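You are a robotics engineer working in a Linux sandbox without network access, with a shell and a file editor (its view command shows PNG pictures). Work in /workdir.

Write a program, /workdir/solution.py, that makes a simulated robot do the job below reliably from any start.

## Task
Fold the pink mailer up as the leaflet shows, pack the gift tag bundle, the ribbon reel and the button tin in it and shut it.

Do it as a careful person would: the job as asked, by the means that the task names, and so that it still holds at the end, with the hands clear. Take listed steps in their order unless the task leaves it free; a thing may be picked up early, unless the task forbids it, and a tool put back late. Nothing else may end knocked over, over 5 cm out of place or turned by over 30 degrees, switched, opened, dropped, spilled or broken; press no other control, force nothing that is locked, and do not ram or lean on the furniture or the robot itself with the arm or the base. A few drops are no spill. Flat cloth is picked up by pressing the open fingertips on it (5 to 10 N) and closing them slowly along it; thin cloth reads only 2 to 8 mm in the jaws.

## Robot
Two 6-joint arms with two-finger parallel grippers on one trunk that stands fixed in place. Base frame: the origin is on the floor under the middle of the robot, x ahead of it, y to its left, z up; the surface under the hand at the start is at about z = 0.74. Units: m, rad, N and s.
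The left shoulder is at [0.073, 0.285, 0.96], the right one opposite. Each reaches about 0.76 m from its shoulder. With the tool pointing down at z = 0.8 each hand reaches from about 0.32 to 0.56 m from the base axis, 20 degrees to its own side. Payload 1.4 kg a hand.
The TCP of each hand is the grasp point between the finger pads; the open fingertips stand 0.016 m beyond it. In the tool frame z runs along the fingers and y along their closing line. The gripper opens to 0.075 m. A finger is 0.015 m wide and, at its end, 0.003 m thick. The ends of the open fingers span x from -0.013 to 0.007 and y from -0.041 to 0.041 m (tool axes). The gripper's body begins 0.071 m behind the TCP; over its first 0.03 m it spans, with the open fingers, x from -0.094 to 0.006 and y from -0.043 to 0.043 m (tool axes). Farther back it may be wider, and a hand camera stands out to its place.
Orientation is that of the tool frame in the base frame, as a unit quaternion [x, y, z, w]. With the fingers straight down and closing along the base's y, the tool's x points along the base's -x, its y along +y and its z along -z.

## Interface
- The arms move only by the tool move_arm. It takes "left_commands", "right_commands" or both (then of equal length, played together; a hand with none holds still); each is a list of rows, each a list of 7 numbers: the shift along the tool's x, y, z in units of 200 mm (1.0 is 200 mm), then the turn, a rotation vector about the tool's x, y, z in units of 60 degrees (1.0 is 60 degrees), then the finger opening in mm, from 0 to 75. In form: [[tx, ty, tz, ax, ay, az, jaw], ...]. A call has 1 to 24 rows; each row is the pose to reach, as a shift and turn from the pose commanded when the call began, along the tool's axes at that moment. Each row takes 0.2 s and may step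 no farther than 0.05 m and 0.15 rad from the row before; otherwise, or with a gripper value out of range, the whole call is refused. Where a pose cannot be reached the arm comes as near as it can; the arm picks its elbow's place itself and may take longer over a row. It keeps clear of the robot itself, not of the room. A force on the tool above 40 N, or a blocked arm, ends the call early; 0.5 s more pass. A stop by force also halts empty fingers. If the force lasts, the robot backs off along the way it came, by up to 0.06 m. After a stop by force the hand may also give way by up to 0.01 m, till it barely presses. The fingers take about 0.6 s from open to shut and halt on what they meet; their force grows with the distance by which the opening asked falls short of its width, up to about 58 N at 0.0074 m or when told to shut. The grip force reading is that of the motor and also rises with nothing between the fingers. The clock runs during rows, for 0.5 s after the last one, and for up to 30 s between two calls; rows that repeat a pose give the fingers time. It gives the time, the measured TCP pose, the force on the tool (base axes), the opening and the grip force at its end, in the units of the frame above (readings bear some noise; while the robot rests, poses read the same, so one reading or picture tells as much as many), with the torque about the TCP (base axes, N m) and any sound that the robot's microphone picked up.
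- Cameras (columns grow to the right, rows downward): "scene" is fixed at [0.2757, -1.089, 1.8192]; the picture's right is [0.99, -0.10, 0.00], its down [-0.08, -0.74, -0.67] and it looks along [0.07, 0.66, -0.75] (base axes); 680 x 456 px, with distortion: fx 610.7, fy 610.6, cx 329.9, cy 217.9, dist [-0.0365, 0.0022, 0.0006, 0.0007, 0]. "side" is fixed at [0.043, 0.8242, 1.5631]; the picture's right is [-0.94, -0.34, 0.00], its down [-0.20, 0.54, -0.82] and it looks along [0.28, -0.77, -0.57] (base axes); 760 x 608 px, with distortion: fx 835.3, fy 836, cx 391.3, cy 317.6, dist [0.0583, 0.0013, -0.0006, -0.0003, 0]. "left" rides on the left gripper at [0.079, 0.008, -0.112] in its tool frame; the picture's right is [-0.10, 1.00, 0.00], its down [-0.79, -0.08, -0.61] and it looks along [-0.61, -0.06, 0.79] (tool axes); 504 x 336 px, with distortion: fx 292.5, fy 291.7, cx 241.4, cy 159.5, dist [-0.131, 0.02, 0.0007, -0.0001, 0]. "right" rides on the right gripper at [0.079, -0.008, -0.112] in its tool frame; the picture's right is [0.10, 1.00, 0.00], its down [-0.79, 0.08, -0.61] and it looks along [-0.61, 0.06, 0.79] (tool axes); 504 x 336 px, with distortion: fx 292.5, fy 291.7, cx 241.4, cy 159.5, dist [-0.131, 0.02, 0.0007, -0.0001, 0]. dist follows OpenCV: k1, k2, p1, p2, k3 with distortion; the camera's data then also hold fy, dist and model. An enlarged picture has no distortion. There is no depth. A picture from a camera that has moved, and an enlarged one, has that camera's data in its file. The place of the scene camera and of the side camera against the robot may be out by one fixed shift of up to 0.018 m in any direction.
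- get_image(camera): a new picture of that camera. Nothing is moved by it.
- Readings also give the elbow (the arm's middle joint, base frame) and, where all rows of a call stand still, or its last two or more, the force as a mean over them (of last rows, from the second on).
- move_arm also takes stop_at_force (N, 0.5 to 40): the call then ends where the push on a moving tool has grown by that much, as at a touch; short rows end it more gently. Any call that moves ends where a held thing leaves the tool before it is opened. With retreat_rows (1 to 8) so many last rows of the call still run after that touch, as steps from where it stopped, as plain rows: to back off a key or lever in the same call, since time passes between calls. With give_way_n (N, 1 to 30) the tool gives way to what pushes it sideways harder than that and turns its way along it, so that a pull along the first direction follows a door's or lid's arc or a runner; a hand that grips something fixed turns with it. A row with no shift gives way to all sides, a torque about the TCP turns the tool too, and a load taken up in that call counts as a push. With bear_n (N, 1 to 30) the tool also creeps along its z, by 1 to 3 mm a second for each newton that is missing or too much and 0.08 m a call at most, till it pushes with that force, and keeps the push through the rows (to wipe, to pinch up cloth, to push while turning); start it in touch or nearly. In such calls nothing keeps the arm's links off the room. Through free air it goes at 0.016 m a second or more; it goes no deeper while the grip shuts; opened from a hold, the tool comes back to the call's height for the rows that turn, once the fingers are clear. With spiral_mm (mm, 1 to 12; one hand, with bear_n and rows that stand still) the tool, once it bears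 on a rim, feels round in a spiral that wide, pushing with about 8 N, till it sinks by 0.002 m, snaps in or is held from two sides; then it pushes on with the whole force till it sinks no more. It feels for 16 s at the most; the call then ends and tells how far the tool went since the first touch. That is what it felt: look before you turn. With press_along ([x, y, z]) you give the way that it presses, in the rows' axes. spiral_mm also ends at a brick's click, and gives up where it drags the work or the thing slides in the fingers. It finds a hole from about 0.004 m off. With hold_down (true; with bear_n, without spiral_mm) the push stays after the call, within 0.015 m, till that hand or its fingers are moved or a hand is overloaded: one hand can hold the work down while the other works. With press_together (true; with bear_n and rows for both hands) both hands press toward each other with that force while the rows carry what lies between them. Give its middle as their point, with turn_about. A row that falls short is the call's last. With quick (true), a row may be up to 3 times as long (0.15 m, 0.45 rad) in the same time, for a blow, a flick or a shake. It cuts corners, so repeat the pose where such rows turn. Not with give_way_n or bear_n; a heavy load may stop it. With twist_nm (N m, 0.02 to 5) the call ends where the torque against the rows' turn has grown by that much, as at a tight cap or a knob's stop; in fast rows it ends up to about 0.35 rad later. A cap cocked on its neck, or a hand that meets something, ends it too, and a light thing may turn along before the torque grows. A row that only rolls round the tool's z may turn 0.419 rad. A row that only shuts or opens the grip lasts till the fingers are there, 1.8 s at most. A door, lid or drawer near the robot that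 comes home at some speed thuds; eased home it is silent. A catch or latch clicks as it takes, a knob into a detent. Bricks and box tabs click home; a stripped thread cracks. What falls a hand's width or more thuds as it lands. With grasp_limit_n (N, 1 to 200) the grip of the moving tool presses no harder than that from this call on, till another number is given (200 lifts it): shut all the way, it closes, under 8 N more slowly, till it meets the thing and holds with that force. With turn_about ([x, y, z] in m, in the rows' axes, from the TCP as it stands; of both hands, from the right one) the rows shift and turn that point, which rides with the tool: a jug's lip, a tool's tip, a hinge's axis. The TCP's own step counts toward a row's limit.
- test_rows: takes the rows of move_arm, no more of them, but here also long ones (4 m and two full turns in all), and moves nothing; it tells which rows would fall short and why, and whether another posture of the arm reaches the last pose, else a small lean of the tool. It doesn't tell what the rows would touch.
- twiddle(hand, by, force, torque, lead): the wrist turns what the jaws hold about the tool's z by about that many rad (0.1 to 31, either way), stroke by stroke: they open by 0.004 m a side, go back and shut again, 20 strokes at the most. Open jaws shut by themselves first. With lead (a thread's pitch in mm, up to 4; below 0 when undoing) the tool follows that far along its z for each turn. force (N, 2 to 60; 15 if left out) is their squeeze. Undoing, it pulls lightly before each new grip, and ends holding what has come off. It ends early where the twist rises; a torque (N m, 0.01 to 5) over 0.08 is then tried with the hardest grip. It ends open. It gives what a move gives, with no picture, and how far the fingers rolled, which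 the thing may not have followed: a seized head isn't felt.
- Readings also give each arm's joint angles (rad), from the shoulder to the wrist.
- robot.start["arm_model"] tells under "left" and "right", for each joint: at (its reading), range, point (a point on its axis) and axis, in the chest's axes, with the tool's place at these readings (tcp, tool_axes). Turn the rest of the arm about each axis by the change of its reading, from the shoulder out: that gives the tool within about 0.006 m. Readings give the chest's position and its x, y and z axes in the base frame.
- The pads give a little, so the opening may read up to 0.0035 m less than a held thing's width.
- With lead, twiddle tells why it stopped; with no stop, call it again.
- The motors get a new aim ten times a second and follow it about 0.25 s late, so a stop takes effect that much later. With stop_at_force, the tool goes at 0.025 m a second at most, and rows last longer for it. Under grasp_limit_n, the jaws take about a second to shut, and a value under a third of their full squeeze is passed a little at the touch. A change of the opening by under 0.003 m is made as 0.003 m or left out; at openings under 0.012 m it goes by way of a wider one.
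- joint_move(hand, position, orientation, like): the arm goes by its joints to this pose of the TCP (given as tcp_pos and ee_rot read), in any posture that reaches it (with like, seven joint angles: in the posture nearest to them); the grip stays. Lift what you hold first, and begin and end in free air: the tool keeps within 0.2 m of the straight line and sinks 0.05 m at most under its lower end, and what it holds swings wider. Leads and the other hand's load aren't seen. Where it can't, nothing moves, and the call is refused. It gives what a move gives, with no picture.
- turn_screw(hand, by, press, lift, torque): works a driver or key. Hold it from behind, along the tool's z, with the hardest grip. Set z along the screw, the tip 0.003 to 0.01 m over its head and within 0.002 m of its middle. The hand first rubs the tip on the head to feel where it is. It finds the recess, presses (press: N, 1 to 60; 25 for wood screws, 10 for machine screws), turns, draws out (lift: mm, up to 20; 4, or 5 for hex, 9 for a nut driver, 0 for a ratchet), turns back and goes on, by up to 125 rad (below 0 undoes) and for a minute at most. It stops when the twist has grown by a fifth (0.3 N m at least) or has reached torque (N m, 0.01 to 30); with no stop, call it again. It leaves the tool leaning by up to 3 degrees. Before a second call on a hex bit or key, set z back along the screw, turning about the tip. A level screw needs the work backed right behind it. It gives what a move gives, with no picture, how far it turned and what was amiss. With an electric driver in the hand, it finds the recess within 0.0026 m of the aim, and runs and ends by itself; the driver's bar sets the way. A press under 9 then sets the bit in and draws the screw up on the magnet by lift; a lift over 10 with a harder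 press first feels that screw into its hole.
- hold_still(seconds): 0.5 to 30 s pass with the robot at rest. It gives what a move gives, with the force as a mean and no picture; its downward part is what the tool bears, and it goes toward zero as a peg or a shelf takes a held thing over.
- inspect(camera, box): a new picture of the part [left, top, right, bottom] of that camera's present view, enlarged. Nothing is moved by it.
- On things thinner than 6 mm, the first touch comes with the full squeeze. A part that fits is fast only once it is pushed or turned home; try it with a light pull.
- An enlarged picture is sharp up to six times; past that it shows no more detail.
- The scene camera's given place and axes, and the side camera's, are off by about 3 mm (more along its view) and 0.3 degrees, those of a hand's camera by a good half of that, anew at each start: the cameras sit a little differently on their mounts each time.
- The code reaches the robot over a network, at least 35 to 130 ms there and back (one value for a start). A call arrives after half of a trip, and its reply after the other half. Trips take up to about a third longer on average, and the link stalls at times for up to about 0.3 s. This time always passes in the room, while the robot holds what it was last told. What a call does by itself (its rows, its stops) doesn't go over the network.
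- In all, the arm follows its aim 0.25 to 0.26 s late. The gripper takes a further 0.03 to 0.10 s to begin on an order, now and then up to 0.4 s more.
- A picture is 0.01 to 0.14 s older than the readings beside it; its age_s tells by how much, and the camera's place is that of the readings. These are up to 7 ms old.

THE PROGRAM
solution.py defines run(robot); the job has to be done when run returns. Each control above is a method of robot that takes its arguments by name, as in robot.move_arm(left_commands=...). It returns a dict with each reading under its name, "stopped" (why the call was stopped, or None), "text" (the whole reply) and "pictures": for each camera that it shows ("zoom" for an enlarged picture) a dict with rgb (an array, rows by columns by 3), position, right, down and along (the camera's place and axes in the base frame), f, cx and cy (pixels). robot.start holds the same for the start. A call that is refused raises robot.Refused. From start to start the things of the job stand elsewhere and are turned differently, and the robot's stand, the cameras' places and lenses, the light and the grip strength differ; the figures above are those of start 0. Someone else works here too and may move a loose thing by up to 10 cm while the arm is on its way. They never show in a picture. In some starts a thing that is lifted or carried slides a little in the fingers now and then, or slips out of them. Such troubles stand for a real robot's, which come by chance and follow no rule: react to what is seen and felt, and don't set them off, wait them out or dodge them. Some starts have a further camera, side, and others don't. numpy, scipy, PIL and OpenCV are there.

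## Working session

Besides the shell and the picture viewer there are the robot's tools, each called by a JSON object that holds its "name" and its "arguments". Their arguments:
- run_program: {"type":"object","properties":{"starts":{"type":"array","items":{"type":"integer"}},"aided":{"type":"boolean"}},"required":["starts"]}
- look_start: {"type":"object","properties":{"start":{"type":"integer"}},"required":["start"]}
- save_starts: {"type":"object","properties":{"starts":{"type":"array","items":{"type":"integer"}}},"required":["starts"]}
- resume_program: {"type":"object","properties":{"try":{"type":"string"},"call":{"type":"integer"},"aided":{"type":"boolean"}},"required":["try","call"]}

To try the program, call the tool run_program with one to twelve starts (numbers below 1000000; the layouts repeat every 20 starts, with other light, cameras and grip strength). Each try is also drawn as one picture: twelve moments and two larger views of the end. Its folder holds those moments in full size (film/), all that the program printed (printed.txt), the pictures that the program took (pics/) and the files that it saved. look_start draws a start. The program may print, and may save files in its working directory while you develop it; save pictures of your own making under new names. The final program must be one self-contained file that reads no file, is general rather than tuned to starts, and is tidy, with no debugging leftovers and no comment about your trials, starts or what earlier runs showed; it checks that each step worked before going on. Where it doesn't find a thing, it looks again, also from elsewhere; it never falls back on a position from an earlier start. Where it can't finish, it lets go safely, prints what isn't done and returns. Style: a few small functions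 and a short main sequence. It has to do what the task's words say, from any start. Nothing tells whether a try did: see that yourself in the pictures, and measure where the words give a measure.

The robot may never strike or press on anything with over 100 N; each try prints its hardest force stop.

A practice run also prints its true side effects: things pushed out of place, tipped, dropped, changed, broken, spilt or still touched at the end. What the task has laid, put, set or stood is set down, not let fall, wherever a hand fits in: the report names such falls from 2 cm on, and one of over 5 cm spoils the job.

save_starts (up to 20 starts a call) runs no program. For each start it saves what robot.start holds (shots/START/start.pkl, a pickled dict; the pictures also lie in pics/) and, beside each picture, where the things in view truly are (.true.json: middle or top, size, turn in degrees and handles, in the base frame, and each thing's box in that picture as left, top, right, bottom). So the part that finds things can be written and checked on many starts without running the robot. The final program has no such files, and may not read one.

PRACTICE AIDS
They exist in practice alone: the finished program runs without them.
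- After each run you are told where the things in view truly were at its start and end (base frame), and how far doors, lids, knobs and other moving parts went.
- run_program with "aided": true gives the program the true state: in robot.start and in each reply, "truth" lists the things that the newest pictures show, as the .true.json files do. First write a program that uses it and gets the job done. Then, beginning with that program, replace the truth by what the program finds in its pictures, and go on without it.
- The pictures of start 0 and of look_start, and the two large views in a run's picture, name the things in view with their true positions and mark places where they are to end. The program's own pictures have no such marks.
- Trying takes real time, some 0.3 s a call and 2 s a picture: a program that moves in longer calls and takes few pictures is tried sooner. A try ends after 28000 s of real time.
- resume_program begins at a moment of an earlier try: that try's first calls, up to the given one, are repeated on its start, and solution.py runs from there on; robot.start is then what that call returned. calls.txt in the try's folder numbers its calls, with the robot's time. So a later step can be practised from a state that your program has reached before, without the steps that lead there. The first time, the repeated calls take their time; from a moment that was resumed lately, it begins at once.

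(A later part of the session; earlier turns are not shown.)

```bash
cd /workdir/runs; for d in 084_start1{20,21,23,26,28,30,33,35,36}; do echo "== $d $(grep -h covered $d/log.txt | tail -1 | cut -c6-)"; awk '/fold the wings/{f=1} f' $d/log.txt | grep -E "snap|look (start_lid|fold_wing|see_lid)|STOP|HEARD|lid_angle" | sed -E 's/ err\([^)]*\)//; s/snap lower_lid lid=([0-9nan]+) flap=([0-9nan]+) \(([-0-9]+)[^)]*\)/\1,\2(\3)/; s/look //; s/\/look \([^)]*\)//; s/^ *[0-9]+ //; s/ [ti][RL]=[^ ]*//g' | tr '\n' '|' | cut -c1-1500; echo; done
```

```text
== 084_start120 covered 6680 tag(9 1 11) reel(-5 43 11) tin(-4 -42 11)
fold_wing lid=0/-2 wL=99/98|fold_wing lid=2/-2 wR=101/97|start_lid moved(-1.6 1.0 2.9) lid=31/27 flap=83/85|27,85(-0)|33,91(0)|45,122(4)|60,126(4)|66,125(5)|63,116(7)|90,90(3)|90,89(3)|90,90(2)|see_lid lid=84/90 flap=79/90|lid_angle 90|snap see_lid 90 lid=90 flap=90 wL=98 wR=97 (1.0 -0.1 0.0)|snap end lid=90 flap=90 wL=98 wR=97 base=0 (1.0 -0.1 0.0)|

== 084_start121 covered 7004 tag(-2 1 11) reel(-6 44 11) tin(-1 -42 11)
fold_wing lid=-1/-2 wL=96/98|fold_wing lid=1/-2 wR=110/98|start_lid moved(-4.2 -1.5 3.8) lid=32/29 flap=82/85 wR=110/97|29,85(-0)|36,94(-1)|47,122(5)|58,141(4)|70,124(5)|66,113(10)|90,90(0)|91,89(0)|90,90(-0)|see_lid lid=87/90 flap=85/90 wR=110/97|lid_angle 90|snap see_lid 90 lid=90 flap=90 wL=nan wR=97 (0.2 0.8 0.3)|snap end lid=90 flap=90 wL=nan wR=97 base=0 (0.2 0.8 0.3)|

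== 084_start123 covered 6716 tag(-2 -2 11) reel(-3 42 11) tin(-4 -44 11)
fold_wing lid=-0/-2 wL=107/97|fold_wing lid=2/-2 wL=104/97 wR=96/98|start_lid moved(-0.6 1.5 2.4) lid=32/29 flap=83/85 wL=104/97|29,85(-0)|36,93(-0)|48,118(6)|63,116(9)|73,113(10)|76,100(8)|91,88(-0)|91,88(-0)|91,88(0)|see_lid moved(1.1 -3.4 -1.5) lid=85/91 flap=83/88 wL=104/97|lid_angle 90|snap see_lid 90 lid=91 flap=88 wL=97 wR=98 (-0.3 0.8 0.1)|snap end lid=91 flap=88 wL=97 wR=98 base=0 (-0.3 0.8 0.1)|

== 084_start126 covered 6892 tag(-2 2 11) reel(-6 45 11) tin(-1 -41 11)
fold_wing lid=-1/-2 wL=96/97|fold_wing lid=-1/-2 wR=99/98|start_lid moved(-0.4 -1.5 2.4) lid=30/? flap=87/?|30,86(0)|37,90(0)|50,116(8)|64,117(9)|74,114(9)|80,98(3)|92,88(3)|92,88(3)|91,88(3)|see_lid moved(2.8 -0.2 -2.2) lid=86/91 flap=86/?|lid_angle 90|snap see_lid 90 lid=91 flap=nan wL=97 wR=98 (0.3 0.7 0.5)|snap end lid=91 flap=nan wL=97 wR=98 base=0 (0.3 0.7 0.5)|

== 084_start128 covered 6800 tag(-2 1 11) reel(-5 46 11) tin(-5 -41 11)
fold_wing lid=-1/-2 wL=96/97|fold_wing lid=-0/-2 wR=101/98|start_lid moved(-0.8 1.3 2.0) lid=34/31 flap=81/84|31,84(-0)|38,93(-0)|51,115(9)|63,108(11)|74,105(12)|78,100(8)|91,88(8)|91,88(8)|91,89(8)|see_lid moved(8.9 -1.0 -0.7) lid=87/91 flap=82/?|lid_angle 90|snap see_lid 90 lid=91 flap=nan wL=97 wR=98 False|snap end lid=91 flap=nan wL=97 wR=98 base=nan False|

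== 084_start130 covered 6256 tag(-3 2 11) reel(-6 47 11) tin(-2 -42 11)
fold_wing lid=-1/-2 wL=97/98|fold_wing lid=1/-2 wR=99/98|STOP start_lid/fold_flap stopped in row 1 (right hand): the held thing left the tool;|start_lid moved(-1.0 -3.5 3.6) lid=30/? flap=87/87|29,87(0)|34,91(0)|48,124(5)|61,123(5)|71,117(6)|71,106(6)|91,89(1)|91,89(1)|91,89(1)|see_lid lid=86/91 flap=85/89|lid_angle 90|snap see_lid 90 lid=91 flap=89 wL=98 wR=98 (0.2 0.3 0.0)|snap end lid=91 flap=89 wL=98 wR=98 base=0 (0.2 0.3 0.0)|

== 084_start133 covered 6644 tag(5 -1 11) reel(-6 42 11) tin(-4 -43 11)
fold_wing lid=-0/-2 wL=109/98|fold_wing lid=0/-2 wL=106/98 wR=93/?|fold_wing lid=1/-2 wL=106/98 wR=97/102|start_lid moved(67.6 18.6 16.4) lid=40/39 flap=69/69 wL=105/97|39,69(-0)|50,75(5)|69,70(18)|73,70(21)|82,69(21)|83,65(15)|86,51(15)|86,40(15)|52,55(11)|see_lid moved(11.8 -3.4 -3.0) lid=50/52 flap=58/55 wL=104/97|lid_angle 53|see_lid lid=52/52 flap=56/55 wL=104/97|snap see_lid 51 lid=52 flap=55 wL=97 wR=102 (-0.7 1.8 -0.3)|52,55(-0)|66,62(0)|82,64(4)|80,69(13)|83,72(16)|84,66(10)|86,48(8)|87,39(8)|52,55(7)|see_lid moved(8.5 -4.5 -1.5) lid=52/52 flap=57/55 wL=103/96|lid_angle 55|see_lid lid=53/52 flap=56/55 wL=103/96|snap see_lid 52 lid=52 flap=55 wL=96 wR=102 (-1.3 1.3 0.2)|52,55(-1)|66,64(4)|83,64(3)|80,67(16)|83,67(16)|84,65(12)|86,49(12)|86,43(12)|53,55(5)|see_lid moved(6.3 -6.7 -1.5) lid=52/53 flap=58/55 wL=102/92|lid_angle 55|see_lid lid=52/53 flap=58/55 wL=102/92|snap see_lid 52 lid=53 flap=55 wL=92 wR=102 (-0.6 1.5 -0.3)|53,55(-0)|69,68(4)|83,65(-1)|81,68(13)|83,71(15)|84,65(9)|86,49(9)|86,44(9)|53,55(8)|see_lid moved(9.2 -5.5 -1.2) lid=51/53 flap=59/55 wL=102/91|lid_angle 55|see_lid lid=52/53 flap=58/55 wL=102/91|snap see_lid 51 lid=53 flap=55 wL=91 wR=102 (-0.6 1.0 -0.1)|53,55(-0)|69,64(4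)|82,65(-1)|81,66(11)|83,71(14)|84,65(9)|86,51(9)|86,44(9)|53,55(5)|see_lid moved(6.0 -8.4 -0.9) lid=52/53 flap=57/55 wL=102/90|lid_angle 56|see_lid lid=53/53 flap=57/55 wL=101/90|snap see_lid 52 lid=53 flap=55 wL=90 wR=101 (-0.7 1.4 -0.3)|snap end lid=53 flap=55 wL=90 wR=101 bas

== 084_start135 covered 6784 tag(6 -1 11) reel(-1 46 11) tin(-1 -43 11)
fold_wing lid=-1/-2 wL=98/98|fold_wing lid=-1/-2 wR=98/98|start_lid moved(-4.5 -1.4 3.2) lid=31/30 flap=84/85|30,85(-0)|34,91(-0)|49,115(7)|64,113(8)|74,110(10)|76,101(4)|91,89(1)|91,89(1)|91,88(1)|see_lid moved(2.3 -2.0 -2.0) lid=86/91 flap=86/?|lid_angle 90|snap see_lid 90 lid=91 flap=88 wL=97 wR=98 (-0.4 -0.2 0.1)|snap end lid=91 flap=88 wL=97 wR=98 base=0 (-0.4 -0.2 0.1)|

== 084_start136 covered 6908 tag(8 -0 11) reel(-4 45 11) tin(-3 -43 11)
fold_wing lid=-1/-2 wL=100/98|fold_wing lid=-1/-2 wR=98/98|start_lid moved(-3.3 0.0 1.5) lid=31/29 flap=80/81|29,81(0)|34,90(0)|48,115(9)|62,111(9)|73,108(12)|76,101(7)|91,88(1)|91,88(1)|91,88(1)|see_lid lid=85/91 flap=83/?|lid_angle 90|snap see_lid 90 lid=91 flap=nan wL=97 wR=98 (0.3 0.3 0.0)|snap end lid=91 flap=nan wL=97 wR=98 base=0 (0.3 0.3 0.0)|
```

```bash
cd /workdir/runs; awk '/fold the front and back/{f=1} f' 084_start138/log.txt | cut -c1-250; grep -h "look raise_base/look" 084_*/log.txt | cut -c1-150
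```

```text
  87 CK ck1_87 fold the front and back walls t=97
  92 look drag/look (292.5 -0.5 -1.5) err(-0.3 0.2 0.0)
 103 look drag/look (321.4 -0.7 49.8) moved(-7.5 13.2 -11.4) err(-0.5 -1.3 0.3)
 109 look flip_front/look (320.4 -0.7 49.8) err(-1.2 -0.6 0.3)
 124 look flip_front/look (318.7 -3.3 49.4) err(-0.6 -0.5 -0.1) front=2/1
 130 look flip_front/look (318.5 -3.7 49.4) err(-1.1 -0.5 -0.1)
 145 look flip_front/look (318.7 -3.5 49.1) err(-0.8 -0.6 -0.4) front=11/11
 146 ~raise_base:1047 L (90 40 30) e(-0 11 -5) F(-1 -1 2) w0.0
 147 ~raise_base:1048 L (90 28 6) e(0 -1 1) F(-2 0 4) w0.0
 148 ~raise_base:1049 L (90 32 4) e(-0 3 -1) F(-1 -1 15) w0.0
 149 ~raise_base:1050 R (-120 -26 23) e(-4 -1 -2) F(-0 -1 4) w0.0
 150 ~raise_base:1051 R (-115 -25 4) e(-0 -0 1) F(-1 -3 6) w0.0
 151 ~raise_base:1053 R (-114 -25 4) e(-10 0 2) F(-10 -1 9) w0.0
 153 ~raise_base:1056 R (53 -31 149) e(24 -6 7) F(-7 0 -2) w0.0
 154 ~raise_base:1057 R (-71 -72 151) e(4 -2 1) F(-5 4 -2) w0.0
 155 ~raise_base:1058 L (91 23 124) e(1 -6 4) F(3 0 -3) w0.0
 160 look raise_base/look (319.2 -4.1 49.3) err(-0.9 -1.4 -0.2) base=0/1 front=12/? back=2/0
 161 ~raise_base:1047 L (88 38 30) e(-2 9 -5) F(-0 -1 3) w0.0
 162 ~raise_base:1048 L (92 25 8) e(2 -4 3) F(-1 -0 4) w0.0
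 163 ~raise_base:1049 L (89 33 3) e(-1 4 -2) F(1 -1 16) w0.0
 164 ~raise_base:1050 R (-116 -26 26) e(0 -1 1) F(0 -2 2) w0.0
 165 ~raise_base:1051 R (-115 -26 4) e(0 -1 1) F(1 -2 5) w0.0
 166 ~raise_base:1053 R (-114 -25 4) e(-9 -0 2) F(-10 -0 10) w0.0
 168 ~raise_base:1056 R (52 -32 150) e(23 -7 7) F(-7 2 -1) w0.0
 169 ~raise_base:1057 R (-70 -72 151) e(5 -2 1) F(-6 5 -1) w0.0
 170 ~raise_base:1058 L (92 24 124) e(2 -5 4) F(-0 0 -3) w0.0
 175 look raise_base/look (319.3 -4.0 49.4) err(-0.8 -1.4 -0.1) base=1/1 front=12/? back=2/1
 176 ~raise_base:1047 L (89 38 31) e(-1 9 -4) F(-2 -1 4) w0.0
 177 ~raise_base:1048 L (90 25 8) e(0 -3 3) F(-1 -0 4) w0.0
 178 ~raise_base:1049 L (89 32 3) e(-1 4 -2) F(-0 -2 16) w0.0
 179 ~raise_base:1050 R (-121 -25 25) e(-5 -0 -0) F(0 -1 3) w0.0
 180 ~raise_base:1051 R (-114 -25 4) e(1 -0 1) F(-1 -2 7) w0.0
 181 ~raise_base:1052 R (-114 -26 4) e(1 -1 1) F(-2 -2 7) w0.0
 182 ~raise_base:1052 R (-114 -26 4) e(1 -1 1) F(-2 -3 8) w0.0
 183 ~raise_base:1052 R (-114 -26 4) e(1 -1 1) F(-2 -1 8) w0.0
 184 ~raise_base:1053 R (-113 -25 4) e(-8 -0 2) F(-7 -1 7) w0.0
 186 ~raise_base:1056 R (52 -31 149) e(24 -6 7) F(-9 1 -1) w0.0
 187 ~raise_base:1057 R (-71 -71 152) e(4 -1 2) F(-5 4 -2) w0.0
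 188 ~raise_base:1058 L (91 23 123) e(1 -5 3) F(1 0 -4) w0.0
 193 look raise_base/look (319.8 -4.0 49.7) err(-1.2 -1.0 0.2) base=1/1 front=12/? back=3/1
 195 FAILED the back crease does not give @ fold_walls t=249 real=400 beL=0 iR=-0 tR=0 oL=0 wL=0 tL=0 oR=0 back=1 feR=0 iL=-0 lid=0 base=1
 120 look raise_base/look (380.1 3.9 -4.9) err(-0.5 0.8 -0.0) base=38/38 front=15/16 back=37/?
 129 look raise_base/look (426.1 -1.4 -1.6) moved(1.1 -3.9 2.8) err(-0.7 -1.2 -0.2) base=37/38 front=16/16 back=39/?
 132 look raise_base/look (377.8 0.1 -1.9) err(1.5 -0.4 -0.1) base=37/38 front=15/15 back=37/?
 119 look raise_base/look (372.6 4.8 -4.2) err(-0.6 -0.3 -0.3) base=38/38 front=16/15 back=38/?
 154 look raise_base/look (359.1 -0.6 42.8) err(-0.1 0.7 -0.3) base=39/39 front=15/15 back=38/?
 139 look raise_base/look (417.4 -2.0 -2.3) err(0.1 -0.3 -0.6) base=37/38 front=19/19 back=38/?
 170 look raise_base/look (353.8 -1.7 46.2) err(-1.0 -0.9 0.1) base=39/39 front=13/13 back=39/?
 109 look raise_base/look (358.1 -2.1 -0.1) err(0.1 0.3 0.2) base=38/38 front=16/16 back=38/?
 144 look raise_base/look (373.3 5.6 -7.0) err(0.9 -0.0 -0.1) base=38/38 front=14/14 back=38/?
 167 look raise_base/look (392.7 -3.5 48.7) err(0.6 -0.8 0.3) base=39/39 front=14/14 back=38/?
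 111 look raise_base/look (386.4 -3.6 -2.5) err(0.1 0.0 0.4) base=39/39 front=15/15 back=38/?
 160 look raise_base/look (319.2 -4.1 49.3) err(-0.9 -1.4 -0.2) base=0/1 front=12/? back=2/0
 175 look raise_base/look (319.3 -4.0 49.4) err(-0.8 -1.4 -0.1) base=1/1 front=12/? back=2/1
 193 look raise_base/look (319.8 -4.0 49.7) err(-1.2 -1.0 0.2) base=1/1 front=12/? back=3/1
```

```bash
cd /workdir/dev; ls; wc -l core.py box.py vis.py items.py cal.py job.py main.py dbg.py x1.py; cat mk.sh; cat x1.py
```

```text
box.py
cal.py
core.py
dbg.py
dry.py
dryall.sh
e1.py
ed.py
geo.py
items.py
job.py
last.py
lay.py
lib0.py
lk.py
lkl.py
main.py
mk.sh
mont.py
off.py
old
pics.py
plot.py
pr.sh
vis.py
vis0.py
x1.py
x2.py
x3.py
x4.py
  323 core.py
   31 box.py
  206 vis.py
   99 items.py
  134 cal.py
  620 job.py
  217 main.py
  146 dbg.py
   17 x1.py
 1793 total
#!/bin/bash
# dev build: mk.sh [extra.py ...]; final build: mk.sh final
cd /workdir/dev
if [ "$1" = final ]; then cat core.py box.py vis.py items.py cal.py job.py main.py > /workdir/solution.py
else cat core.py box.py vis.py items.py cal.py job.py main.py dbg.py "$@" > /workdir/solution.py; fi
PITCH=[0]
TRACE|={'put_in','fold_side','lower_lid','press_lid','raise_base','fetch'}
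SNAP.update(lower_lid=('lid','flap'),get_under=('back','outer','base'),roll=('back','outer','top','inner'))
_init=Job.__init__
def init(self,robot):
    _init(self,robot);PITCH[0]=int(abs(robot.start['left_tcp_pos'][0])*1e4+.5)%3==0;log('PITCH',PITCH[0])
Job.__init__=init
hook(Lid,'see_lid',lambda r,self:snap(self,'see_lid %d'%self.angles['lid'],('lid','flap','wingL','wingR')))
_la=lid_angle
def lid_angle(cams,B,angles):
    r=_la(cams,B,angles);log('lid_angle',r);pickle.dump(dict(cams=[slim(c) for c in cams],B=B,angles=dict(angles)),open('lid%04d.pkl'%CLOCK[1],'wb'));return r
_shut=Lid.shut
def shut(self):
    try: _shut(self)
    finally:
        self.rig.robot.hold_still(seconds=5);snap(self,'end',('lid','flap','wingL','wingR','base'))
Lid.shut=shut
```

```bash
cd /workdir/dev; cat job.py
```

```text
def turned(arm, yaw=0, ahead=0, inward=0):
    """Fingers down, the wide side turned by yaw from ahead to the other arm, then pointing ahead and to the other arm."""
    return rot(-Y, ahead) @ rot(X, -arm.sign * inward) @ rot(Z, -arm.sign * yaw) @ DOWN


def polar(r, deg):
    return r * np.array([np.cos(np.radians(deg)), np.sin(np.radians(deg))])


def lifted(T, z):
    return pose(z * Z) @ T


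class Bench:
    """The mailer's place and folds, and the basic moves on it. Places are in mm in the mailer's frame, v toward the arm's own side."""

    def __init__(self, robot):
        self.rig = Rig(robot)
        self.eyes = Eyes(self.rig)
        self.left, self.right = self.rig.arms
        self.angles, self.seen = dict.fromkeys(PANELS, 0.0), dict.fromkeys(PANELS, 0.0)
        self.free = [name for name in PANELS if not name.startswith(('base', 'top'))]
        self.holder = None

    def at(self, arm, p, yaw=0, ahead=0, inward=0, finger=0):
        """The tool pose that has the fingertips' middle, or a point so many mm along the jaws from it, at p."""
        mirror = np.array([1, arm.sign, 1]) / 1000
        return self.B @ pose(mirror * p, turned(arm, yaw, ahead, inward)) @ pose(-mirror * Y * finger)

    def spot(self, arm, panel, p, **angles):
        """Where a place on the flat blank comes to lie, and the way its panel faces."""
        mirror = np.array([1, arm.sign, 1]) / 1000
        T = frames({**self.angles, **angles})[panel]
        return app(T, mirror * p) / mirror, self.B[:3, :3] @ T[:3, 2]

    def grip(self, arm, panel, p, way, face, **angles):
        """The tool pose with the fingers along a panel's two faces, their tips at its flat place p and pointing this way."""
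        z = np.r_[polar(1, way) * [1, arm.sign], 0]
        y = -face * arm.sign * Z
        return self.B @ frames({**self.angles, **angles})[panel] @ pose(np.array([p[0], p[1] * arm.sign, 1.5]) / 1000, np.c_[np.cross(y, z), y, z])

    def on_front(self, arm, **angles):
        return self.grip(arm, 'front', (-76, 42), -38, -1, **angles)

    def wrench(self, T, force, p):
        """The load at the fingertips of the pose T when the tool pushes with force (mailer's axes) through the point p."""
        F = self.B[:3, :3] @ force
        return np.r_[F, np.cross(app(self.B, np.divide(p, 1000)) - T[:3, 3], F)]

    def other(self, arm):
        return self.left if arm is self.right else self.right

    def stand_by(self, *arms, off=205):
        """Takes free hands beside the mailer, where their cameras see it."""
        poses = {a: self.at(a, (-20, off, 125), 65, 5, 28) for a in arms}
        self.rig.move({a: pose(X * (np.clip(T[0, 3], 0.3, 0.47) - T[0, 3])) @ T for a, T in poses.items()}, jaw={a: 60 for a in arms}, free=True)

    def step_aside(self, *arms, jaw=70):
        self.rig.move({a: pose([0.29, 0.3 * a.sign, 0.95], DOWN) for a in arms}, jaw={a: jaw for a in arms}, free=True, wait=1)

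    def look(self, **loose):
        """Measures the mailer's place and folds; loose tells by how many degrees a hinge may have moved."""
        self.follow()
        self.B, self.angles = self.eyes.measure(self.B, self.angles, self.seen, {**dict.fromkeys(self.free, 2), **loose})
        self.seen = dict(self.angles)
        if self.holder:
            self.held = inv(self.B) @ self.holder.tip()

    def back_off(self, arm):
        """Takes all load off a hand, opens it a little and lifts it, away from the trunk."""
        with suppress(Halted):
            self.rig.move({arm: arm.tip()})
        with suppress(Halted):
            self.rig.jaws(arm, max(arm.width + 8, 20), grasp_limit_n=200)
        for z in (0.02, 0.06):
            with suppress(Halted):
                self.rig.move({arm: pose([0.03 * (arm.goal[0, 3] < 0.26), 0, z * (arm.goal[2, 3] + z < 0.97)]) @ arm.goal}, step=0.04)

    def recover(self):
        """After a move that was cut short, both hands back off and stand by."""
        self.holder = None
        for arm in self.rig.arms:
            self.back_off(arm)
        self.stand_by(*self.rig.arms)
        for arm in self.rig.arms:
            self.rig.anchor(arm)

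    def until(self, done, act, trouble, aim={}, tries=3):
        """Acts until the result is there. After a move that was cut short, it looks how far the folds got toward their aim."""
        for _ in range(tries):
            if done():
                return
            try:
                act()
            except Halted:
                self.recover()
                self.angles.update(aim)
                self.look(**dict.fromkeys(aim, 20))
        if trouble and not done():
            raise Failed(trouble)

    def follow(self):
        """Notes how the mailer has moved with the hand that holds it."""
        if self.holder:
            T = self.holder.tip()
            R = rot(Z, heading(T @ inv(self.held)))
            self.B = pose(np.r_[(T[:3, 3] - R @ self.held[:3, 3])[:2], TABLE], R)

    def pinch(self, arm, grip, hinges):
        """Takes a panel by its faces. grip gives the pose that holds it, the pose to shut from, the way out and the opening."""
        for _ in range(3):
            T, around, out, width = grip()
            self.rig.move({arm: [pose(out * d) @ around for d in (0.085, 0.045)]}, jaw={arm: width}, free=True)
            self.rig.move({arm: around}, step=0.012)
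            self.rig.move({arm: T}, jaw={arm: 0}, step=0.003, wait=3, grasp_limit_n=200)
            if 1 < arm.width < 5:
                return
            self.release(arm, out)
            self.stand_by(arm)
            self.look(**hinges)
        raise Failed('the fingers do not get hold of the card')

    def release(self, arm, out):
        self.rig.move({arm: arm.goal}, jaw={arm: 22}, wait=1)
        self.rig.move({arm: [pose(out * d) @ arm.goal for d in (0.04, 0.08)]}, step=0.02)

    def slide(self, arm, B):
        """Slides the mailer over the table by a pinched wall."""
        self.rig.move({arm: [T @ inv(self.B) @ arm.goal for T in divide(self.B, [B], 0.02, 0.1)]})
        self.B = B

    def hold(self, arm, forward=0, turn=0):
        """Has this hand hold the mailer by its front wall, turned so before the robot, and the other stand by."""
        if self.holder is not arm:
            if heading(self.B) * arm.sign < -25:
                self.hold(self.other(arm))
            self.let_go()
            self.look(front=8, back=8)
            self.pinch(arm, lambda: (self.on_front(arm), self.on_front(arm), Z, 26), {'front': 15})
            self.angles['front'] = 90
            self.rig.move({arm: self.on_front(arm)})
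        elif abs(heading(self.B) - turn) < 8:
            return
        self.slide(arm, pose([self.station + forward, 0, TABLE], rot(Z, turn)))
        self.rig.move({arm: arm.goal}, push={arm: -3 * Z})
        self.holder, self.held = arm, inv(self.B) @ arm.goal
        self.stand_by(self.other(arm))
        self.look(back=8)

    def let_go(self):
        if self.holder:
            self.follow()
            arm, self.holder = self.holder, None
            self.release(arm, unit(Z - arm.goal[:3, 2]))
            self.stand_by(arm)

    def stroke(self, arm, path, forces=None, **options):
        """Pushes along a path with these forces while the hand that holds the mailer bears the opposite load."""
        paths, pushes = {arm: list(path)}, {arm: [np.zeros(3)] * len(path) if forces is None else list(forces)}
        if self.holder:
            T = self.holder.goal
            paths[self.holder] = [T] * len(path)
            pushes[self.holder] = [np.r_[-F - 3 * Z, -np.cross(P[:3, 3] - T[:3, 3], F) * Z] for P, F in zip(path, pushes[arm])]
        self.rig.move(paths, push=pushes, **options)


class Walls(Bench):
    """From the flat blank to upright front and back walls."""

    def drag(self, target):
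        """Slides the flat blank over the table under two fingertips."""
        def spots(T, z):
            return {a: easy(a, app(T, [0.03, 0.125 * a.sign, z]), -65 * a.sign, 4) for a in rig.arms}

        def under_tips():
            left, right = (a.tip()[:3, 3] for a in rig.arms)
            v = unit((left - right) * [1, 1, 0])
            return pose(np.r_[(left + right)[:2] / 2, TABLE], np.c_[np.cross(v, Z), v, Z])
        rig = self.rig
        press = {a: -4 * Z for a in rig.arms}
        rig.move(spots(self.B, 0.05), jaw={a: 0 for a in rig.arms}, free=True)
        self.look()
        rig.move(spots(self.B, 0.03))
        rig.move(spots(self.B, 0.003), step=0.01)
        rig.move(spots(self.B, 0.003), push=press)
        aim, held = self.B, inv(under_tips()) @ self.B
        for _ in range(3):
            if max(np.divide(gap(self.B, target), (0.005, 0.04))) > 1:
                steps = divide(aim, [target @ inv(self.B) @ aim], 0.015, 0.1)
                paths = {a: [spots(T, 0.003)[a] for T in steps] for a in rig.arms}
                rig.move(paths, push={a: press[a] + 1.5 * unit((paths[a][-1] - a.goal)[:3, 3] + 1e-6) for a in rig.arms})
                aim, self.B = steps[-1], under_tips() @ held
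        rig.move({a: [lifted(a.tip(), z) for z in (0.005, 0.07)] for a in rig.arms}, jaw={a: 40 for a in rig.arms})
        self.stand_by(*rig.arms)
        self.look()

    def lay(self, turn):
        """Has the flat blank lie before the robot, turned so, and short of the leaflet. The fingertips creep on the card, so they aim past the place."""
        def placed():
            off = (self.B - target)[:2, 3]
            return abs(off[1]) < 0.025 and -0.012 - 0.008 * (target[0, 3] > 0.35) < off[0] < 0.012 and abs(heading(self.B) - turn) < 5.5

        def drag():
            self.drag(pose([target[0, 3] + 0.008, -0.12 * self.B[1, 3], TABLE], rot(Z, turn + 0.15 * (turn - heading(self.B)))))
        reach = max((np.array(panel[3]) @ rot(Z, turn)[0, :2]).max() for panel in PANELS.values()) / 1000
        target = pose([min(self.foot - reach - 0.016, self.station + 0.005), 0, TABLE], rot(Z, turn))
        try:
            self.until(placed, drag, 'the blank does not slide into place', tries=4)
        except Failed:
            if gap(self.B, target)[0] > 0.04:
                raise

    def flip_front(self):
        """Starts the first fold: one fingertip presses on the base, the other takes the front wall's edge and swings it up."""
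        def place(z, tilt, width=72):
            return self.at(arm, (-39, v, z), 90, -tilt, 0, width / 2)

        def press(T):
            return self.wrench(T, -17 * Z, (-39, v * arm.sign, 0))
        rig, (arm, v) = self.rig, (self.left, -27) if self.askew else (self.right, 45)
        self.lay(self.askew - 3)
        if self.askew:
            self.step_aside(self.right)
        rig.move({arm: [place(80, -4), place(30, -4)]}, jaw={arm: 72}, free=True)
        self.look()
        rig.move({arm: [place(30, -4), place(16, -4)]})
        rig.settle([arm])
        rig.move({arm: place(2, -4)}, step=0.006)
        rig.move({arm: arm.goal}, push={arm: press(arm.goal)})
        rig.jaws(arm, 0, grasp_limit_n=9)
        path = [place(2, tilt, 62) for tilt in (-2, *range(0, 31, 3))]
        rig.move({arm: path}, push={arm: [press(T) for T in path]}, wait=2, grasp_limit_n=13)
        rig.jaws(arm, arm.width + 8, 1)
        rig.move({arm: [arm.goal, arm.goal @ pose([0, 0, -0.03]), place(80, 15, 66)]}, step=0.02, grasp_limit_n=200)
        self.stand_by(arm)
        self.angles['front'] = max(self.angles['front'], 10)
        self.look(front=10)

    def raise_base(self, top=75):
        """Starts the back crease: with the back wall pinned, the base is swung up by the front wall's raised edge."""
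        def place(u, z):
            return self.at(arm, (u, 25, z), 90, np.interp(app(self.B, [u / 1000, -0.025, 0])[0], (0.165, 0.21, 0.27), (-17, -6, 10)), 30)

        def pin(z):
            return self.at(other, (90, 40 - self.askew / 5, z), 90, np.interp(self.B[0, 3] + z / 2000, (0.42, 0.52), (0, 20)), 30)

        def behind(back, front=27):
            edge = np.array([51.3, 1.5]) + polar(102.6, 180 - back) + polar(53.4, 180 - back - front) + polar(4.5, 270 - back - front)
            return place(*(edge - polar(12, 180 - max(back + front, 73))))
        rig, (other, arm) = self.rig, self.rig.arms
        self.lay(self.askew - 3)
        rig.move({other: [pin(100), pin(35)]}, jaw={other: 0}, free=True)
        rig.move({other: pin(5)}, step=0.006)
        rig.move({other: pin(5)}, push={other: -15 * Z})
        rig.move({arm: [place(-120, 80), place(-116, 25)]}, jaw={arm: 0}, free=True)
        rig.move({arm: place(-115, 3)}, step=0.008)
        rig.settle([arm])
        rig.move({arm: place(-52.3 - polar(53.4, self.angles['front'])[0], 2.5)}, step=0.004)
        angles = np.linspace(0, top, 11)
        arc = [behind(a) for a in angles]
        rig.move({arm: arc}, push={arm: [self.B[:3, 0] * f for f in np.interp(angles, (0, 15, 75), (1, 2, 3))]}, step=0.01, wait=8)
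        rig.move({arm: [pose(self.B[:3, 0] * -0.012) @ T for T in arc[:3:-1]] + [self.at(arm, (-75, 70, 150), 90, 5, 35)]}, step=0.02)
        rig.move({other: [pin(z) for z in (5, 20, 120)]}, step=0.02)
        self.angles.update(back=38, base=38)
        self.stand_by(other, arm)
        self.look(base=20, back=20, front=8)

    def bend(self, arm, pose_at, start, top, brace):
        """Turns a pinched wall from start to top and back to its new rest; the base bears on the table at brace."""
        def load(a, rest):
            moment = 0.0075 * max(0, min(a - rest, 0.32 * a + 10))
            return self.wrench(pose_at(a), -moment / 0.103 * Z, brace) + self.wrench(pose_at(a), -1.5 * Z, np.multiply(brace, [-1, 1, 1]))
        up, down = np.linspace(start, top, 12)[1:], np.linspace(top, 90, 6)[1:]
        loads = [load(a, 20) for a in up]
        self.rig.move({arm: [pose_at(a) for a in up]}, push={arm: loads}, wait=10)
        with suppress(Halted):
            self.rig.move({arm: arm.goal}, push={arm: loads[-1] - np.r_[3 * Z, 0, 0, 0]})
        self.rig.robot.hold_still(seconds=15)
        self.rig.move({arm: [pose_at(a) for a in down]}, push={arm: [load(a, 90) for a in down]})

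    def fold_front(self):
        """Takes the front wall while the base stands up, lays the base down and folds the wall well past upright."""
        def grip():
            rest = self.angles['front']
            front = max(rest, 78 - self.angles['base'])
            T, mid = self.on_front(arm, front=front), self.on_front(arm, front=(front + 3 * rest) / 4)
            return T, pose(mid[:3, 3], T[:3, :3]), unit(Z - 0.45 * self.B[:3, 0]), 26 + (front - rest) / 2
        arm = self.right
        self.pinch(arm, grip, {'base': 15, 'back': 15, 'front': 15})
        base, start = self.angles['base'], self.B
        front, path = max(self.angles['front'], 78 - base), []
        for s in np.linspace(0, 1, 8)[1:]:
            self.B = blend(start, pose([min(self.station - 0.03, self.foot - 0.195), 0.01, TABLE], rot(Z, -22)), s ** 2)
            path.append(self.on_front(arm, front=front + s * (90 - front), base=(1 - s) * base))
< truncated lines 297-350 >
... 190, 95), -62, 12, 31)}, jaw={arm: 0}, free=True)
        rig.move({arm: [behind(rest - 18, *more)[0] for more in ((45, 45), (20, 15), (0, 0))]}, step=0.02)
        angles = (*np.arange(rest, top, 9), top)
        path, ways = zip(*[behind(a) for a in angles])
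        self.stroke(arm, path, [w * np.interp(a - rest, (0, 20, 150), (0, 0.3, 0.7)) for a, w in zip(angles, ways)], step=0.006)
        self.follow()
        arm.goal = behind(top)[0]
        rig.settle([arm], 0.002)
        rig.robot.hold_still(seconds=3)
        self.stroke(arm, [behind(a)[0] for a in (135, 115, 95, 78)] + [behind(60, 25, 25)[0]], step=0.012)
        self.angles[ear] = 88

    def fold_ears(self):
        def fold():
            self.hold(other)
            for wall in ('front', 'back'):
                if self.angles[wall + ' ear' + arm.tag] < 65:
                    self.fold_ear(arm, wall)
            self.rig.move({arm: self.at(arm, (-20, 195, 110), -40, 10, 31)}, free=True)
            self.stand_by(arm)
            self.look(back=12, **dict.fromkeys(ears, 25))
        for arm, other in (self.rig.arms, self.rig.arms[::-1]):
            ears = ['front ear' + arm.tag, 'back ear' + arm.tag]
            self.until(lambda: min(self.angles[e] for e in ears) >= 65, fold, 'an ear does not stay in', dict.fromkeys(ears, 88))

    def right_back(self, arm):
        """Pushes the back wall upright by the lid's wing."""
        def behind(back, out=0):
            return self.at(arm, self.spot(arm, 'lid', (135, 100 + out, -5), back=back)[0], 0, np.interp(back, (50, 100), (0, 8)), 58)
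        rest = self.angles['back']
        self.rig.move({arm: [behind(95, 85), behind(rest - 10, 55), behind(rest - 10)]}, jaw={arm: 0}, step=0.02)
        self.rig.move({arm: [behind(a) for a in np.linspace(rest, 97, 4)]}, step=0.01, wait=5)
        self.rig.move({arm: [behind(72), behind(72, 60), behind(100, 85)]}, step=0.02)
        self.angles['back'] = 86
        self.stand_by(arm)
        self.look(back=10)

    def roll(self, arm, keys):
        path = [self.at(arm, (np.interp(z, (13, 40), (-7, -14)), v, z), 0, ahead, inward, -width / 2) for v, z, inward, ahead, width, _, _ in keys]
        self.stroke(arm, path, [self.B[:3, :3] @ [0, -arm.sign * k[5], -k[6]] for k in keys], step=0.007, jaw={arm: [k[4] for k in keys]})

    def lock_tab(self, arm):
        """Squeezes a rolled wall's two halves together and rubs the inner one down into its slot."""
        rig = self.rig
        self.roll(arm, self.TUCK)
        rig.move({arm: arm.goal}, jaw={arm: 0}, wait=2)
        if arm.width < 12:
            rig.move({arm: self.at(arm, (-7, 89.7, 9), 0, 30)}, wait=4, grasp_limit_n=6)
            rig.move({arm: arm.goal}, push={arm: -11 * Z}, wait=5)
            rig.move({arm: arm.goal})
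        rig.move({arm: arm.goal}, jaw={arm: 24}, wait=1, grasp_limit_n=200)

    def get_under(self, arm):
        """Slips a fingertip under a flat side wall while the other hand tips the mailer up."""
        def tip(v, z, u=-28):
            return self.at(arm, (u, v, z), 0, 12, 45)
        rig, other, level = self.rig, self.holder, self.holder.goal
        tipped = [self.B @ about(0.2 * other.sign * Y, rot(X, -a * other.sign)) @ inv(self.B) @ level for a in (1.7, 3.4, 5)]
        if PITCH[0]: tipped = [self.B @ frames({'base': a})['base'] @ inv(self.B) @ level for a in (7, 14, 21)]
        rig.move({other: tipped, arm: [tip(240, 70), tip(232, 25)]}, jaw={arm: 0}, step=0.02)
        rig.move({arm: [tip(222, 8), tip(190, 8)]}, step=0.008)
        rig.move({other: tipped[1::-1] + [level], arm: tip(187, 14, -15)}, push={other: -3 * Z}, step=0.008)

    def fold_side(self, arm):
        """Rolls a side wall up and over the ears and presses its tab home."""
        rig, clicks, hinges = self.rig, self.rig.clicks, [name + arm.tag for name in ('outer', 'top', 'inner')]
        if self.angles['back'] < 87 and 'outerR' in self.free:
            self.right_back(arm)
        if self.angles[hinges[0]] < 25:
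            self.get_under(arm)
            self.roll(arm, [*self.LIFT, *self.OVER])
        else:
            rig.move({arm: self.at(arm, (-14, 185, 105), 0, 20, 40)}, jaw={arm: 35}, free=True)
            self.roll(arm, self.AGAIN)
        for _ in range(3):
            if rig.clicks == clicks:
                self.lock_tab(arm)
        rig.move({arm: [lifted(arm.goal, z) for z in (0.05, 0.085)]}, step=0.02)
        self.angles.update(dict.fromkeys(hinges, 90 if rig.clicks > clicks else 55), back=90)
        self.angles.update({name + arm.tag: 90 for name in ('front ear', 'back ear')})
        if rig.clicks > clicks:
            self.seat_tab(arm)
        self.stand_by(arm)
        self.look(back=4, **dict(zip(hinges, (15, 10, 10))))

    def seat_tab(self, arm):
        def over(z):
            return self.at(arm, (0, 85.5, z), 80, 14, 22)
        rig = self.rig
        self.follow()
        rig.move({arm: [over(95), over(72)]}, jaw={arm: 0}, free=True)
        rig.settle([arm])
        rig.move({arm: over(59)}, step=0.005)
        rig.move({arm: over(57)}, push={arm: -12 * Z}, wait=3)
        rig.move({arm: [over(z) for z in (57, 70, 110)]}, step=0.02)

    def fold_sides(self):
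        def fold():
            self.hold(other)
            self.fold_side(arm)
        for arm, other in (self.rig.arms[::-1], self.rig.arms):
            clicks, parts = self.rig.clicks, [name + arm.tag for name in ('outer', 'top', 'inner', 'front ear', 'back ear')]
            self.until(lambda: self.rig.clicks > clicks and self.angles[parts[0]] > 75, fold,
                       'the %s side wall does not lock' % arm.side, dict.fromkeys(parts[:3], 75))
            self.angles.update(dict.fromkeys(parts, 90))
            self.free = [name for name in self.free if name not in parts]


class Lid(Tray):
    """The wings, the tuck flap and the lid."""

    def start_wing(self, arm, top=104):
        def pose_at(angle):
            return self.grip(arm, wing, (160, 106), -130, 1, **{wing: angle})

        def grip():
            T = pose_at(self.angles[wing])
            return T, T, -T[:3, 2], 26
        wing = 'wing' + arm.tag
        self.pinch(arm, grip, {wing: 20, 'lid': 6})
        self.rig.move({arm: [pose_at(a) for a in np.linspace(self.angles[wing], top, 9)[1:]]}, wait=4)
        self.rig.move({arm: [pose_at(a) for a in (80, 0.55 * top)]})
        self.release(arm, -arm.goal[:3, 2])
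        self.angles[wing] = 0.55 * top

    def fold_wing(self, arm, top=170):
        def behind(angle, out=0):
            p, way = self.spot(arm, wing, (153, 114 + out, -3.5), **{wing: angle, 'lid': self.angles['lid'] + np.interp(angle, (100, 150), (0, -5))})
            return self.at(arm, p, 70, np.interp(angle, (0, 90, 160), (-6, 20, 35)), 50), way
        rig, wing = self.rig, 'wing' + arm.tag
        if self.angles[wing] < 40:
            self.start_wing(arm)
        rest = self.angles[wing]
        self.follow()
        rig.move({arm: [behind(a, out)[0] for a, out in ((rest - 15, 55), (rest - 25, 25), (rest - 22, 0))]}, jaw={arm: 0}, step=0.02)
        angles = (*np.arange(rest, top, 9), top)
        path, ways = zip(*[behind(a) for a in angles])
        self.stroke(arm, path, [w * np.interp(a, (rest, 110, top), (0.5, 3, 4.5)) for a, w in zip(angles, ways)], step=0.006)
        rig.robot.hold_still(seconds=2)
        self.stroke(arm, [behind(a)[0] for a in (135, 115, 95, 78)] + [behind(50, 35)[0]], step=0.012)
        self.angles[wing] = 96
        self.stand_by(arm)
        self.look(lid=4, **{wing: 10})

    def fold_wings(self):
        def fold():
            self.hold(other, 0.02)
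            self.fold_wing(arm)
        for arm, other in (self.rig.arms, self.rig.arms[::-1]):
            wing = 'wing' + arm.tag
            for least, trouble in ((94, None), (90, 'a wing does not stay in')):
                self.until(lambda: self.angles[wing] > least, fold, trouble, {wing: 96}, 2)

    def start_flap(self, arm):
        def pose_at(lid, flap):
            return self.grip(arm, 'flap', (226, 40), -142, 1, lid=lid, flap=flap)

        def grip():
            T = pose_at(self.angles['lid'], self.angles['flap'])
            return T, T, unit(Z - T[:3, 2]), 26
        self.hold(self.other(arm), 0.02)
        self.rig.move({arm: self.at(arm, (10, 160, 200), 70, 10, 45)}, free=True)
        self.pinch(arm, grip, {'lid': 8, 'flap': 20})
        self.stroke(arm, [pose_at(-18 * s, 96 * s) for s in np.linspace(0, 1, 9)[1:]], [self.B[:3, 0] * f for f in np.linspace(1, 3, 8)], wait=10)
        self.stroke(arm, [pose_at(-9, 75), pose_at(0, 55)])
        self.release(arm, -arm.goal[:3, 2])
        self.angles.update(lid=0, flap=50)

    def astride(self, arm, lid, flap, lean=0, r=36, lift=1, behind=0):
        """The pose and opening with one finger behind the lid and the other's tip on the flap's outside."""
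        F = frames({**self.angles, 'lid': lid, 'flap': flap})
        R = F['lid'][:3, :3] @ rot(Y, lean)
        tip = app(F['flap'], np.array([204 + r, 25 * arm.sign, -lift]) / 1000)
        width = (app(inv(F['lid']), tip)[2] + behind / 1000) / R[:, 2].dot(F['lid'][:3, 2])
        return self.B @ pose(tip - R[:, 2] * width / 2, R @ rot(Y, 90) @ turned(arm, 90, 0, 30)), 1000 * width

    def fold_flap(self, arm):
        """Rolls the tuck flap in and keeps it so between the fingers."""
        self.follow()
        rest, lid = self.angles['flap'] + 4, self.angles['lid'] - 2
        T, width = self.astride(arm, lid, rest, 0, 39, 12, 6)
        self.rig.move({arm: [T @ pose([0, 0, -0.045]), T]}, jaw={arm: width + 4}, step=0.02)
        angles = np.linspace(rest, 132, 9)
        path, widths = zip(*[self.astride(arm, lid + np.interp(a, (rest, rest + 10, 90), (0, 5, 6)), a, 0, np.interp(a, (90, 120), (39, 36)),
                                          np.interp(a, (60, 110), (4, 1)), np.interp(a, (90, 120), (6, 1))) for a in angles])
        self.stroke(arm, path, [-Z * np.interp(a, (rest, 95, 132), (1, 4, 3)) for a in angles], step=0.006, jaw={arm: widths})
        self.stroke(arm, [self.round_lid(arm, lid + 6)], [-2 * Z], step=0.005, jaw={arm: 31})
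        self.stroke(arm, [arm.goal])
        self.angles.update(lid=lid + 6, flap=143)

    def round_lid(self, arm, lid, off=0):
        """The pose that has the lid and its rolled flap deep between the fingers."""
        place = np.array([161, 25 * arm.sign, 15.5 + off]) / 1000
        return self.B @ frames({**self.angles, 'lid': lid})['lid'] @ pose(place, rot(Y, 90) @ turned(arm, 90, 0, 30))

    def start_lid(self, arm):
        """Swings the lid well down between the fingers, so that its crease gives, and lets it come back."""
        rig = self.rig
        self.hold(self.other(arm), 0.02)
        self.fold_flap(arm)
        self.let_go()
        path = [self.round_lid(arm, a) for a in np.linspace(self.angles['lid'], 64, 8)[1:]]
        rig.move({arm: path}, push={arm: [self.wrench(T, -Z, (-51, 25 * arm.sign, 0)) for T in path]}, step=0.01, wait=12)
        rig.move({arm: [self.round_lid(arm, a) for a in (54, 44, 34)]}, step=0.01)
        rig.move({arm: self.round_lid(arm, 34, 13)}, jaw={arm: [66]}, step=0.003, wait=1)
        rig.move({arm: arm.goal @ pose([0, 0, -0.065])}, step=0.015)
        self.stand_by(arm)
        self.angles.update(lid=30, flap=82)
        self.look(lid=12, flap=12)

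    def lower_lid(self, arm):
        """Takes the corner of lid and flap between the fingertips, squeezes the flap in on the way down, lets it go behind the front wall and presses the lid home."""
        def descend(*keys):
            path, widths = zip(*[self.astride(arm, lid, flap, lid - ahead, 35, 0) for lid, flap, ahead, _ in keys])
            rig.move({arm: [T @ pose([0, 0, -0.003]) for T in path]}, jaw={arm: widths}, push={arm: [-k[3] * Z for k in keys]}, step=0.004)

        def on_lid(lid, ahead, width):
            tip = self.spot(arm, 'lid', (174, 25, -1), lid=lid)[0]
            return self.at(arm, tip - rot(-Y, ahead) @ X * width / 2, 90, ahead, 30)
        rig, lid, flap = self.rig, self.angles['lid'], self.angles['flap']
        T, width = self.astride(arm, lid, flap, lid + 3, 35, 0, 3)
        rig.move({arm: [lifted(T, 0.045), lifted(T, 0.018)]}, jaw={arm: width}, free=True)
        rig.settle([arm], 0.002, 2)
        descend((lid, flap, -3, 0), (lid + 3, 92, -3, 1.8))
        descend((lid + 5, 105, -1, 2.8), (lid + 6, 118, 4, 2.8), (lid + 7, 130, 10, 2))
        descend((max(lid + 8, 50), 130, 22, 1.8), (max(lid + 9, 56), 130, 27, 2))
        descend((max(lid + 10, 62), 130, 31, 2.2), (max(lid + 11, 68), 130, 35, 2.5))
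        keys = np.array([(70, 22, 31, 2.8), (72, 10, 32, 3), (76, -2, 36, 3.5)])
        rig.move({arm: [on_lid(*k[:3]) for k in keys]}, jaw={arm: keys[:, 2]}, push={arm: [-k[3] * Z for k in keys]}, step=0.004)
        keys = np.array([(84, -2, 42, 4.5), (92, -2, 42, 5)])
        rig.move({arm: [on_lid(*k[:3]) for k in keys]}, jaw={arm: keys[:, 2]}, push={arm: [-k[3] * Z for k in keys]}, step=0.004)
        rig.move({arm: arm.goal}, push={arm: -14 * Z}, wait=4)
        rig.move({arm: [lifted(arm.goal, z) for z in (0, 0.015, 0.1)]}, step=0.015)

    def press_lid(self, arm):
        def over(z):
            return self.at(arm, (-32, 0, z), 90, 8, 20)
        self.rig.move({arm: [over(150), over(110)]}, jaw={arm: 0}, free=True)
        self.rig.move({arm: over(56)}, push={arm: -4 * Z}, step=0.008)
        self.rig.move({arm: over(56)}, push={arm: -16 * Z}, wait=5)
        self.rig.move({arm: [over(z) for z in (56, 70, 130)]}, step=0.02)

    def see_lid(self):
        """Measures the lid's angle by its outline, from low on both sides."""
        arms = self.rig.arms
        self.stand_by(*arms)
        self.angles.update(lid=75, flap=84)
        self.seen.update(lid=10, flap=84)
        self.look(lid=25, flap=10)
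        self.rig.move({a: self.at(a, (-5, 190, 70), 90, 0, 45) for a in arms}, jaw={a: 75 for a in arms}, free=True)
        self.angles['lid'] = self.seen['lid'] = lid_angle([self.eyes.hand(a) for a in arms], self.B, self.angles)
        self.stand_by(*arms)
        if self.angles['lid'] < 62:
            self.look(lid=4, flap=10)

    def shut(self):
        def close():
            try:
                if self.angles['lid'] < 18:
                    self.start_lid(arm)
                elif self.angles['lid'] < 62:
                    self.lower_lid(arm)
                else:
                    self.press_lid(arm)
            except Halted:
                self.recover()
            self.see_lid()
        arm = self.right
        self.until(lambda: self.angles['flap'] > 40, lambda: self.start_flap(arm), 'the tuck flap does not bend', {'flap': 50})
        self.until(lambda: self.angles['lid'] > 18, lambda: self.start_lid(arm), 'the lid does not bend', {'lid': 30, 'flap': 82})
        self.until(lambda: self.angles['lid'] > 85, close, 'the lid does not stay shut', tries=5)
```

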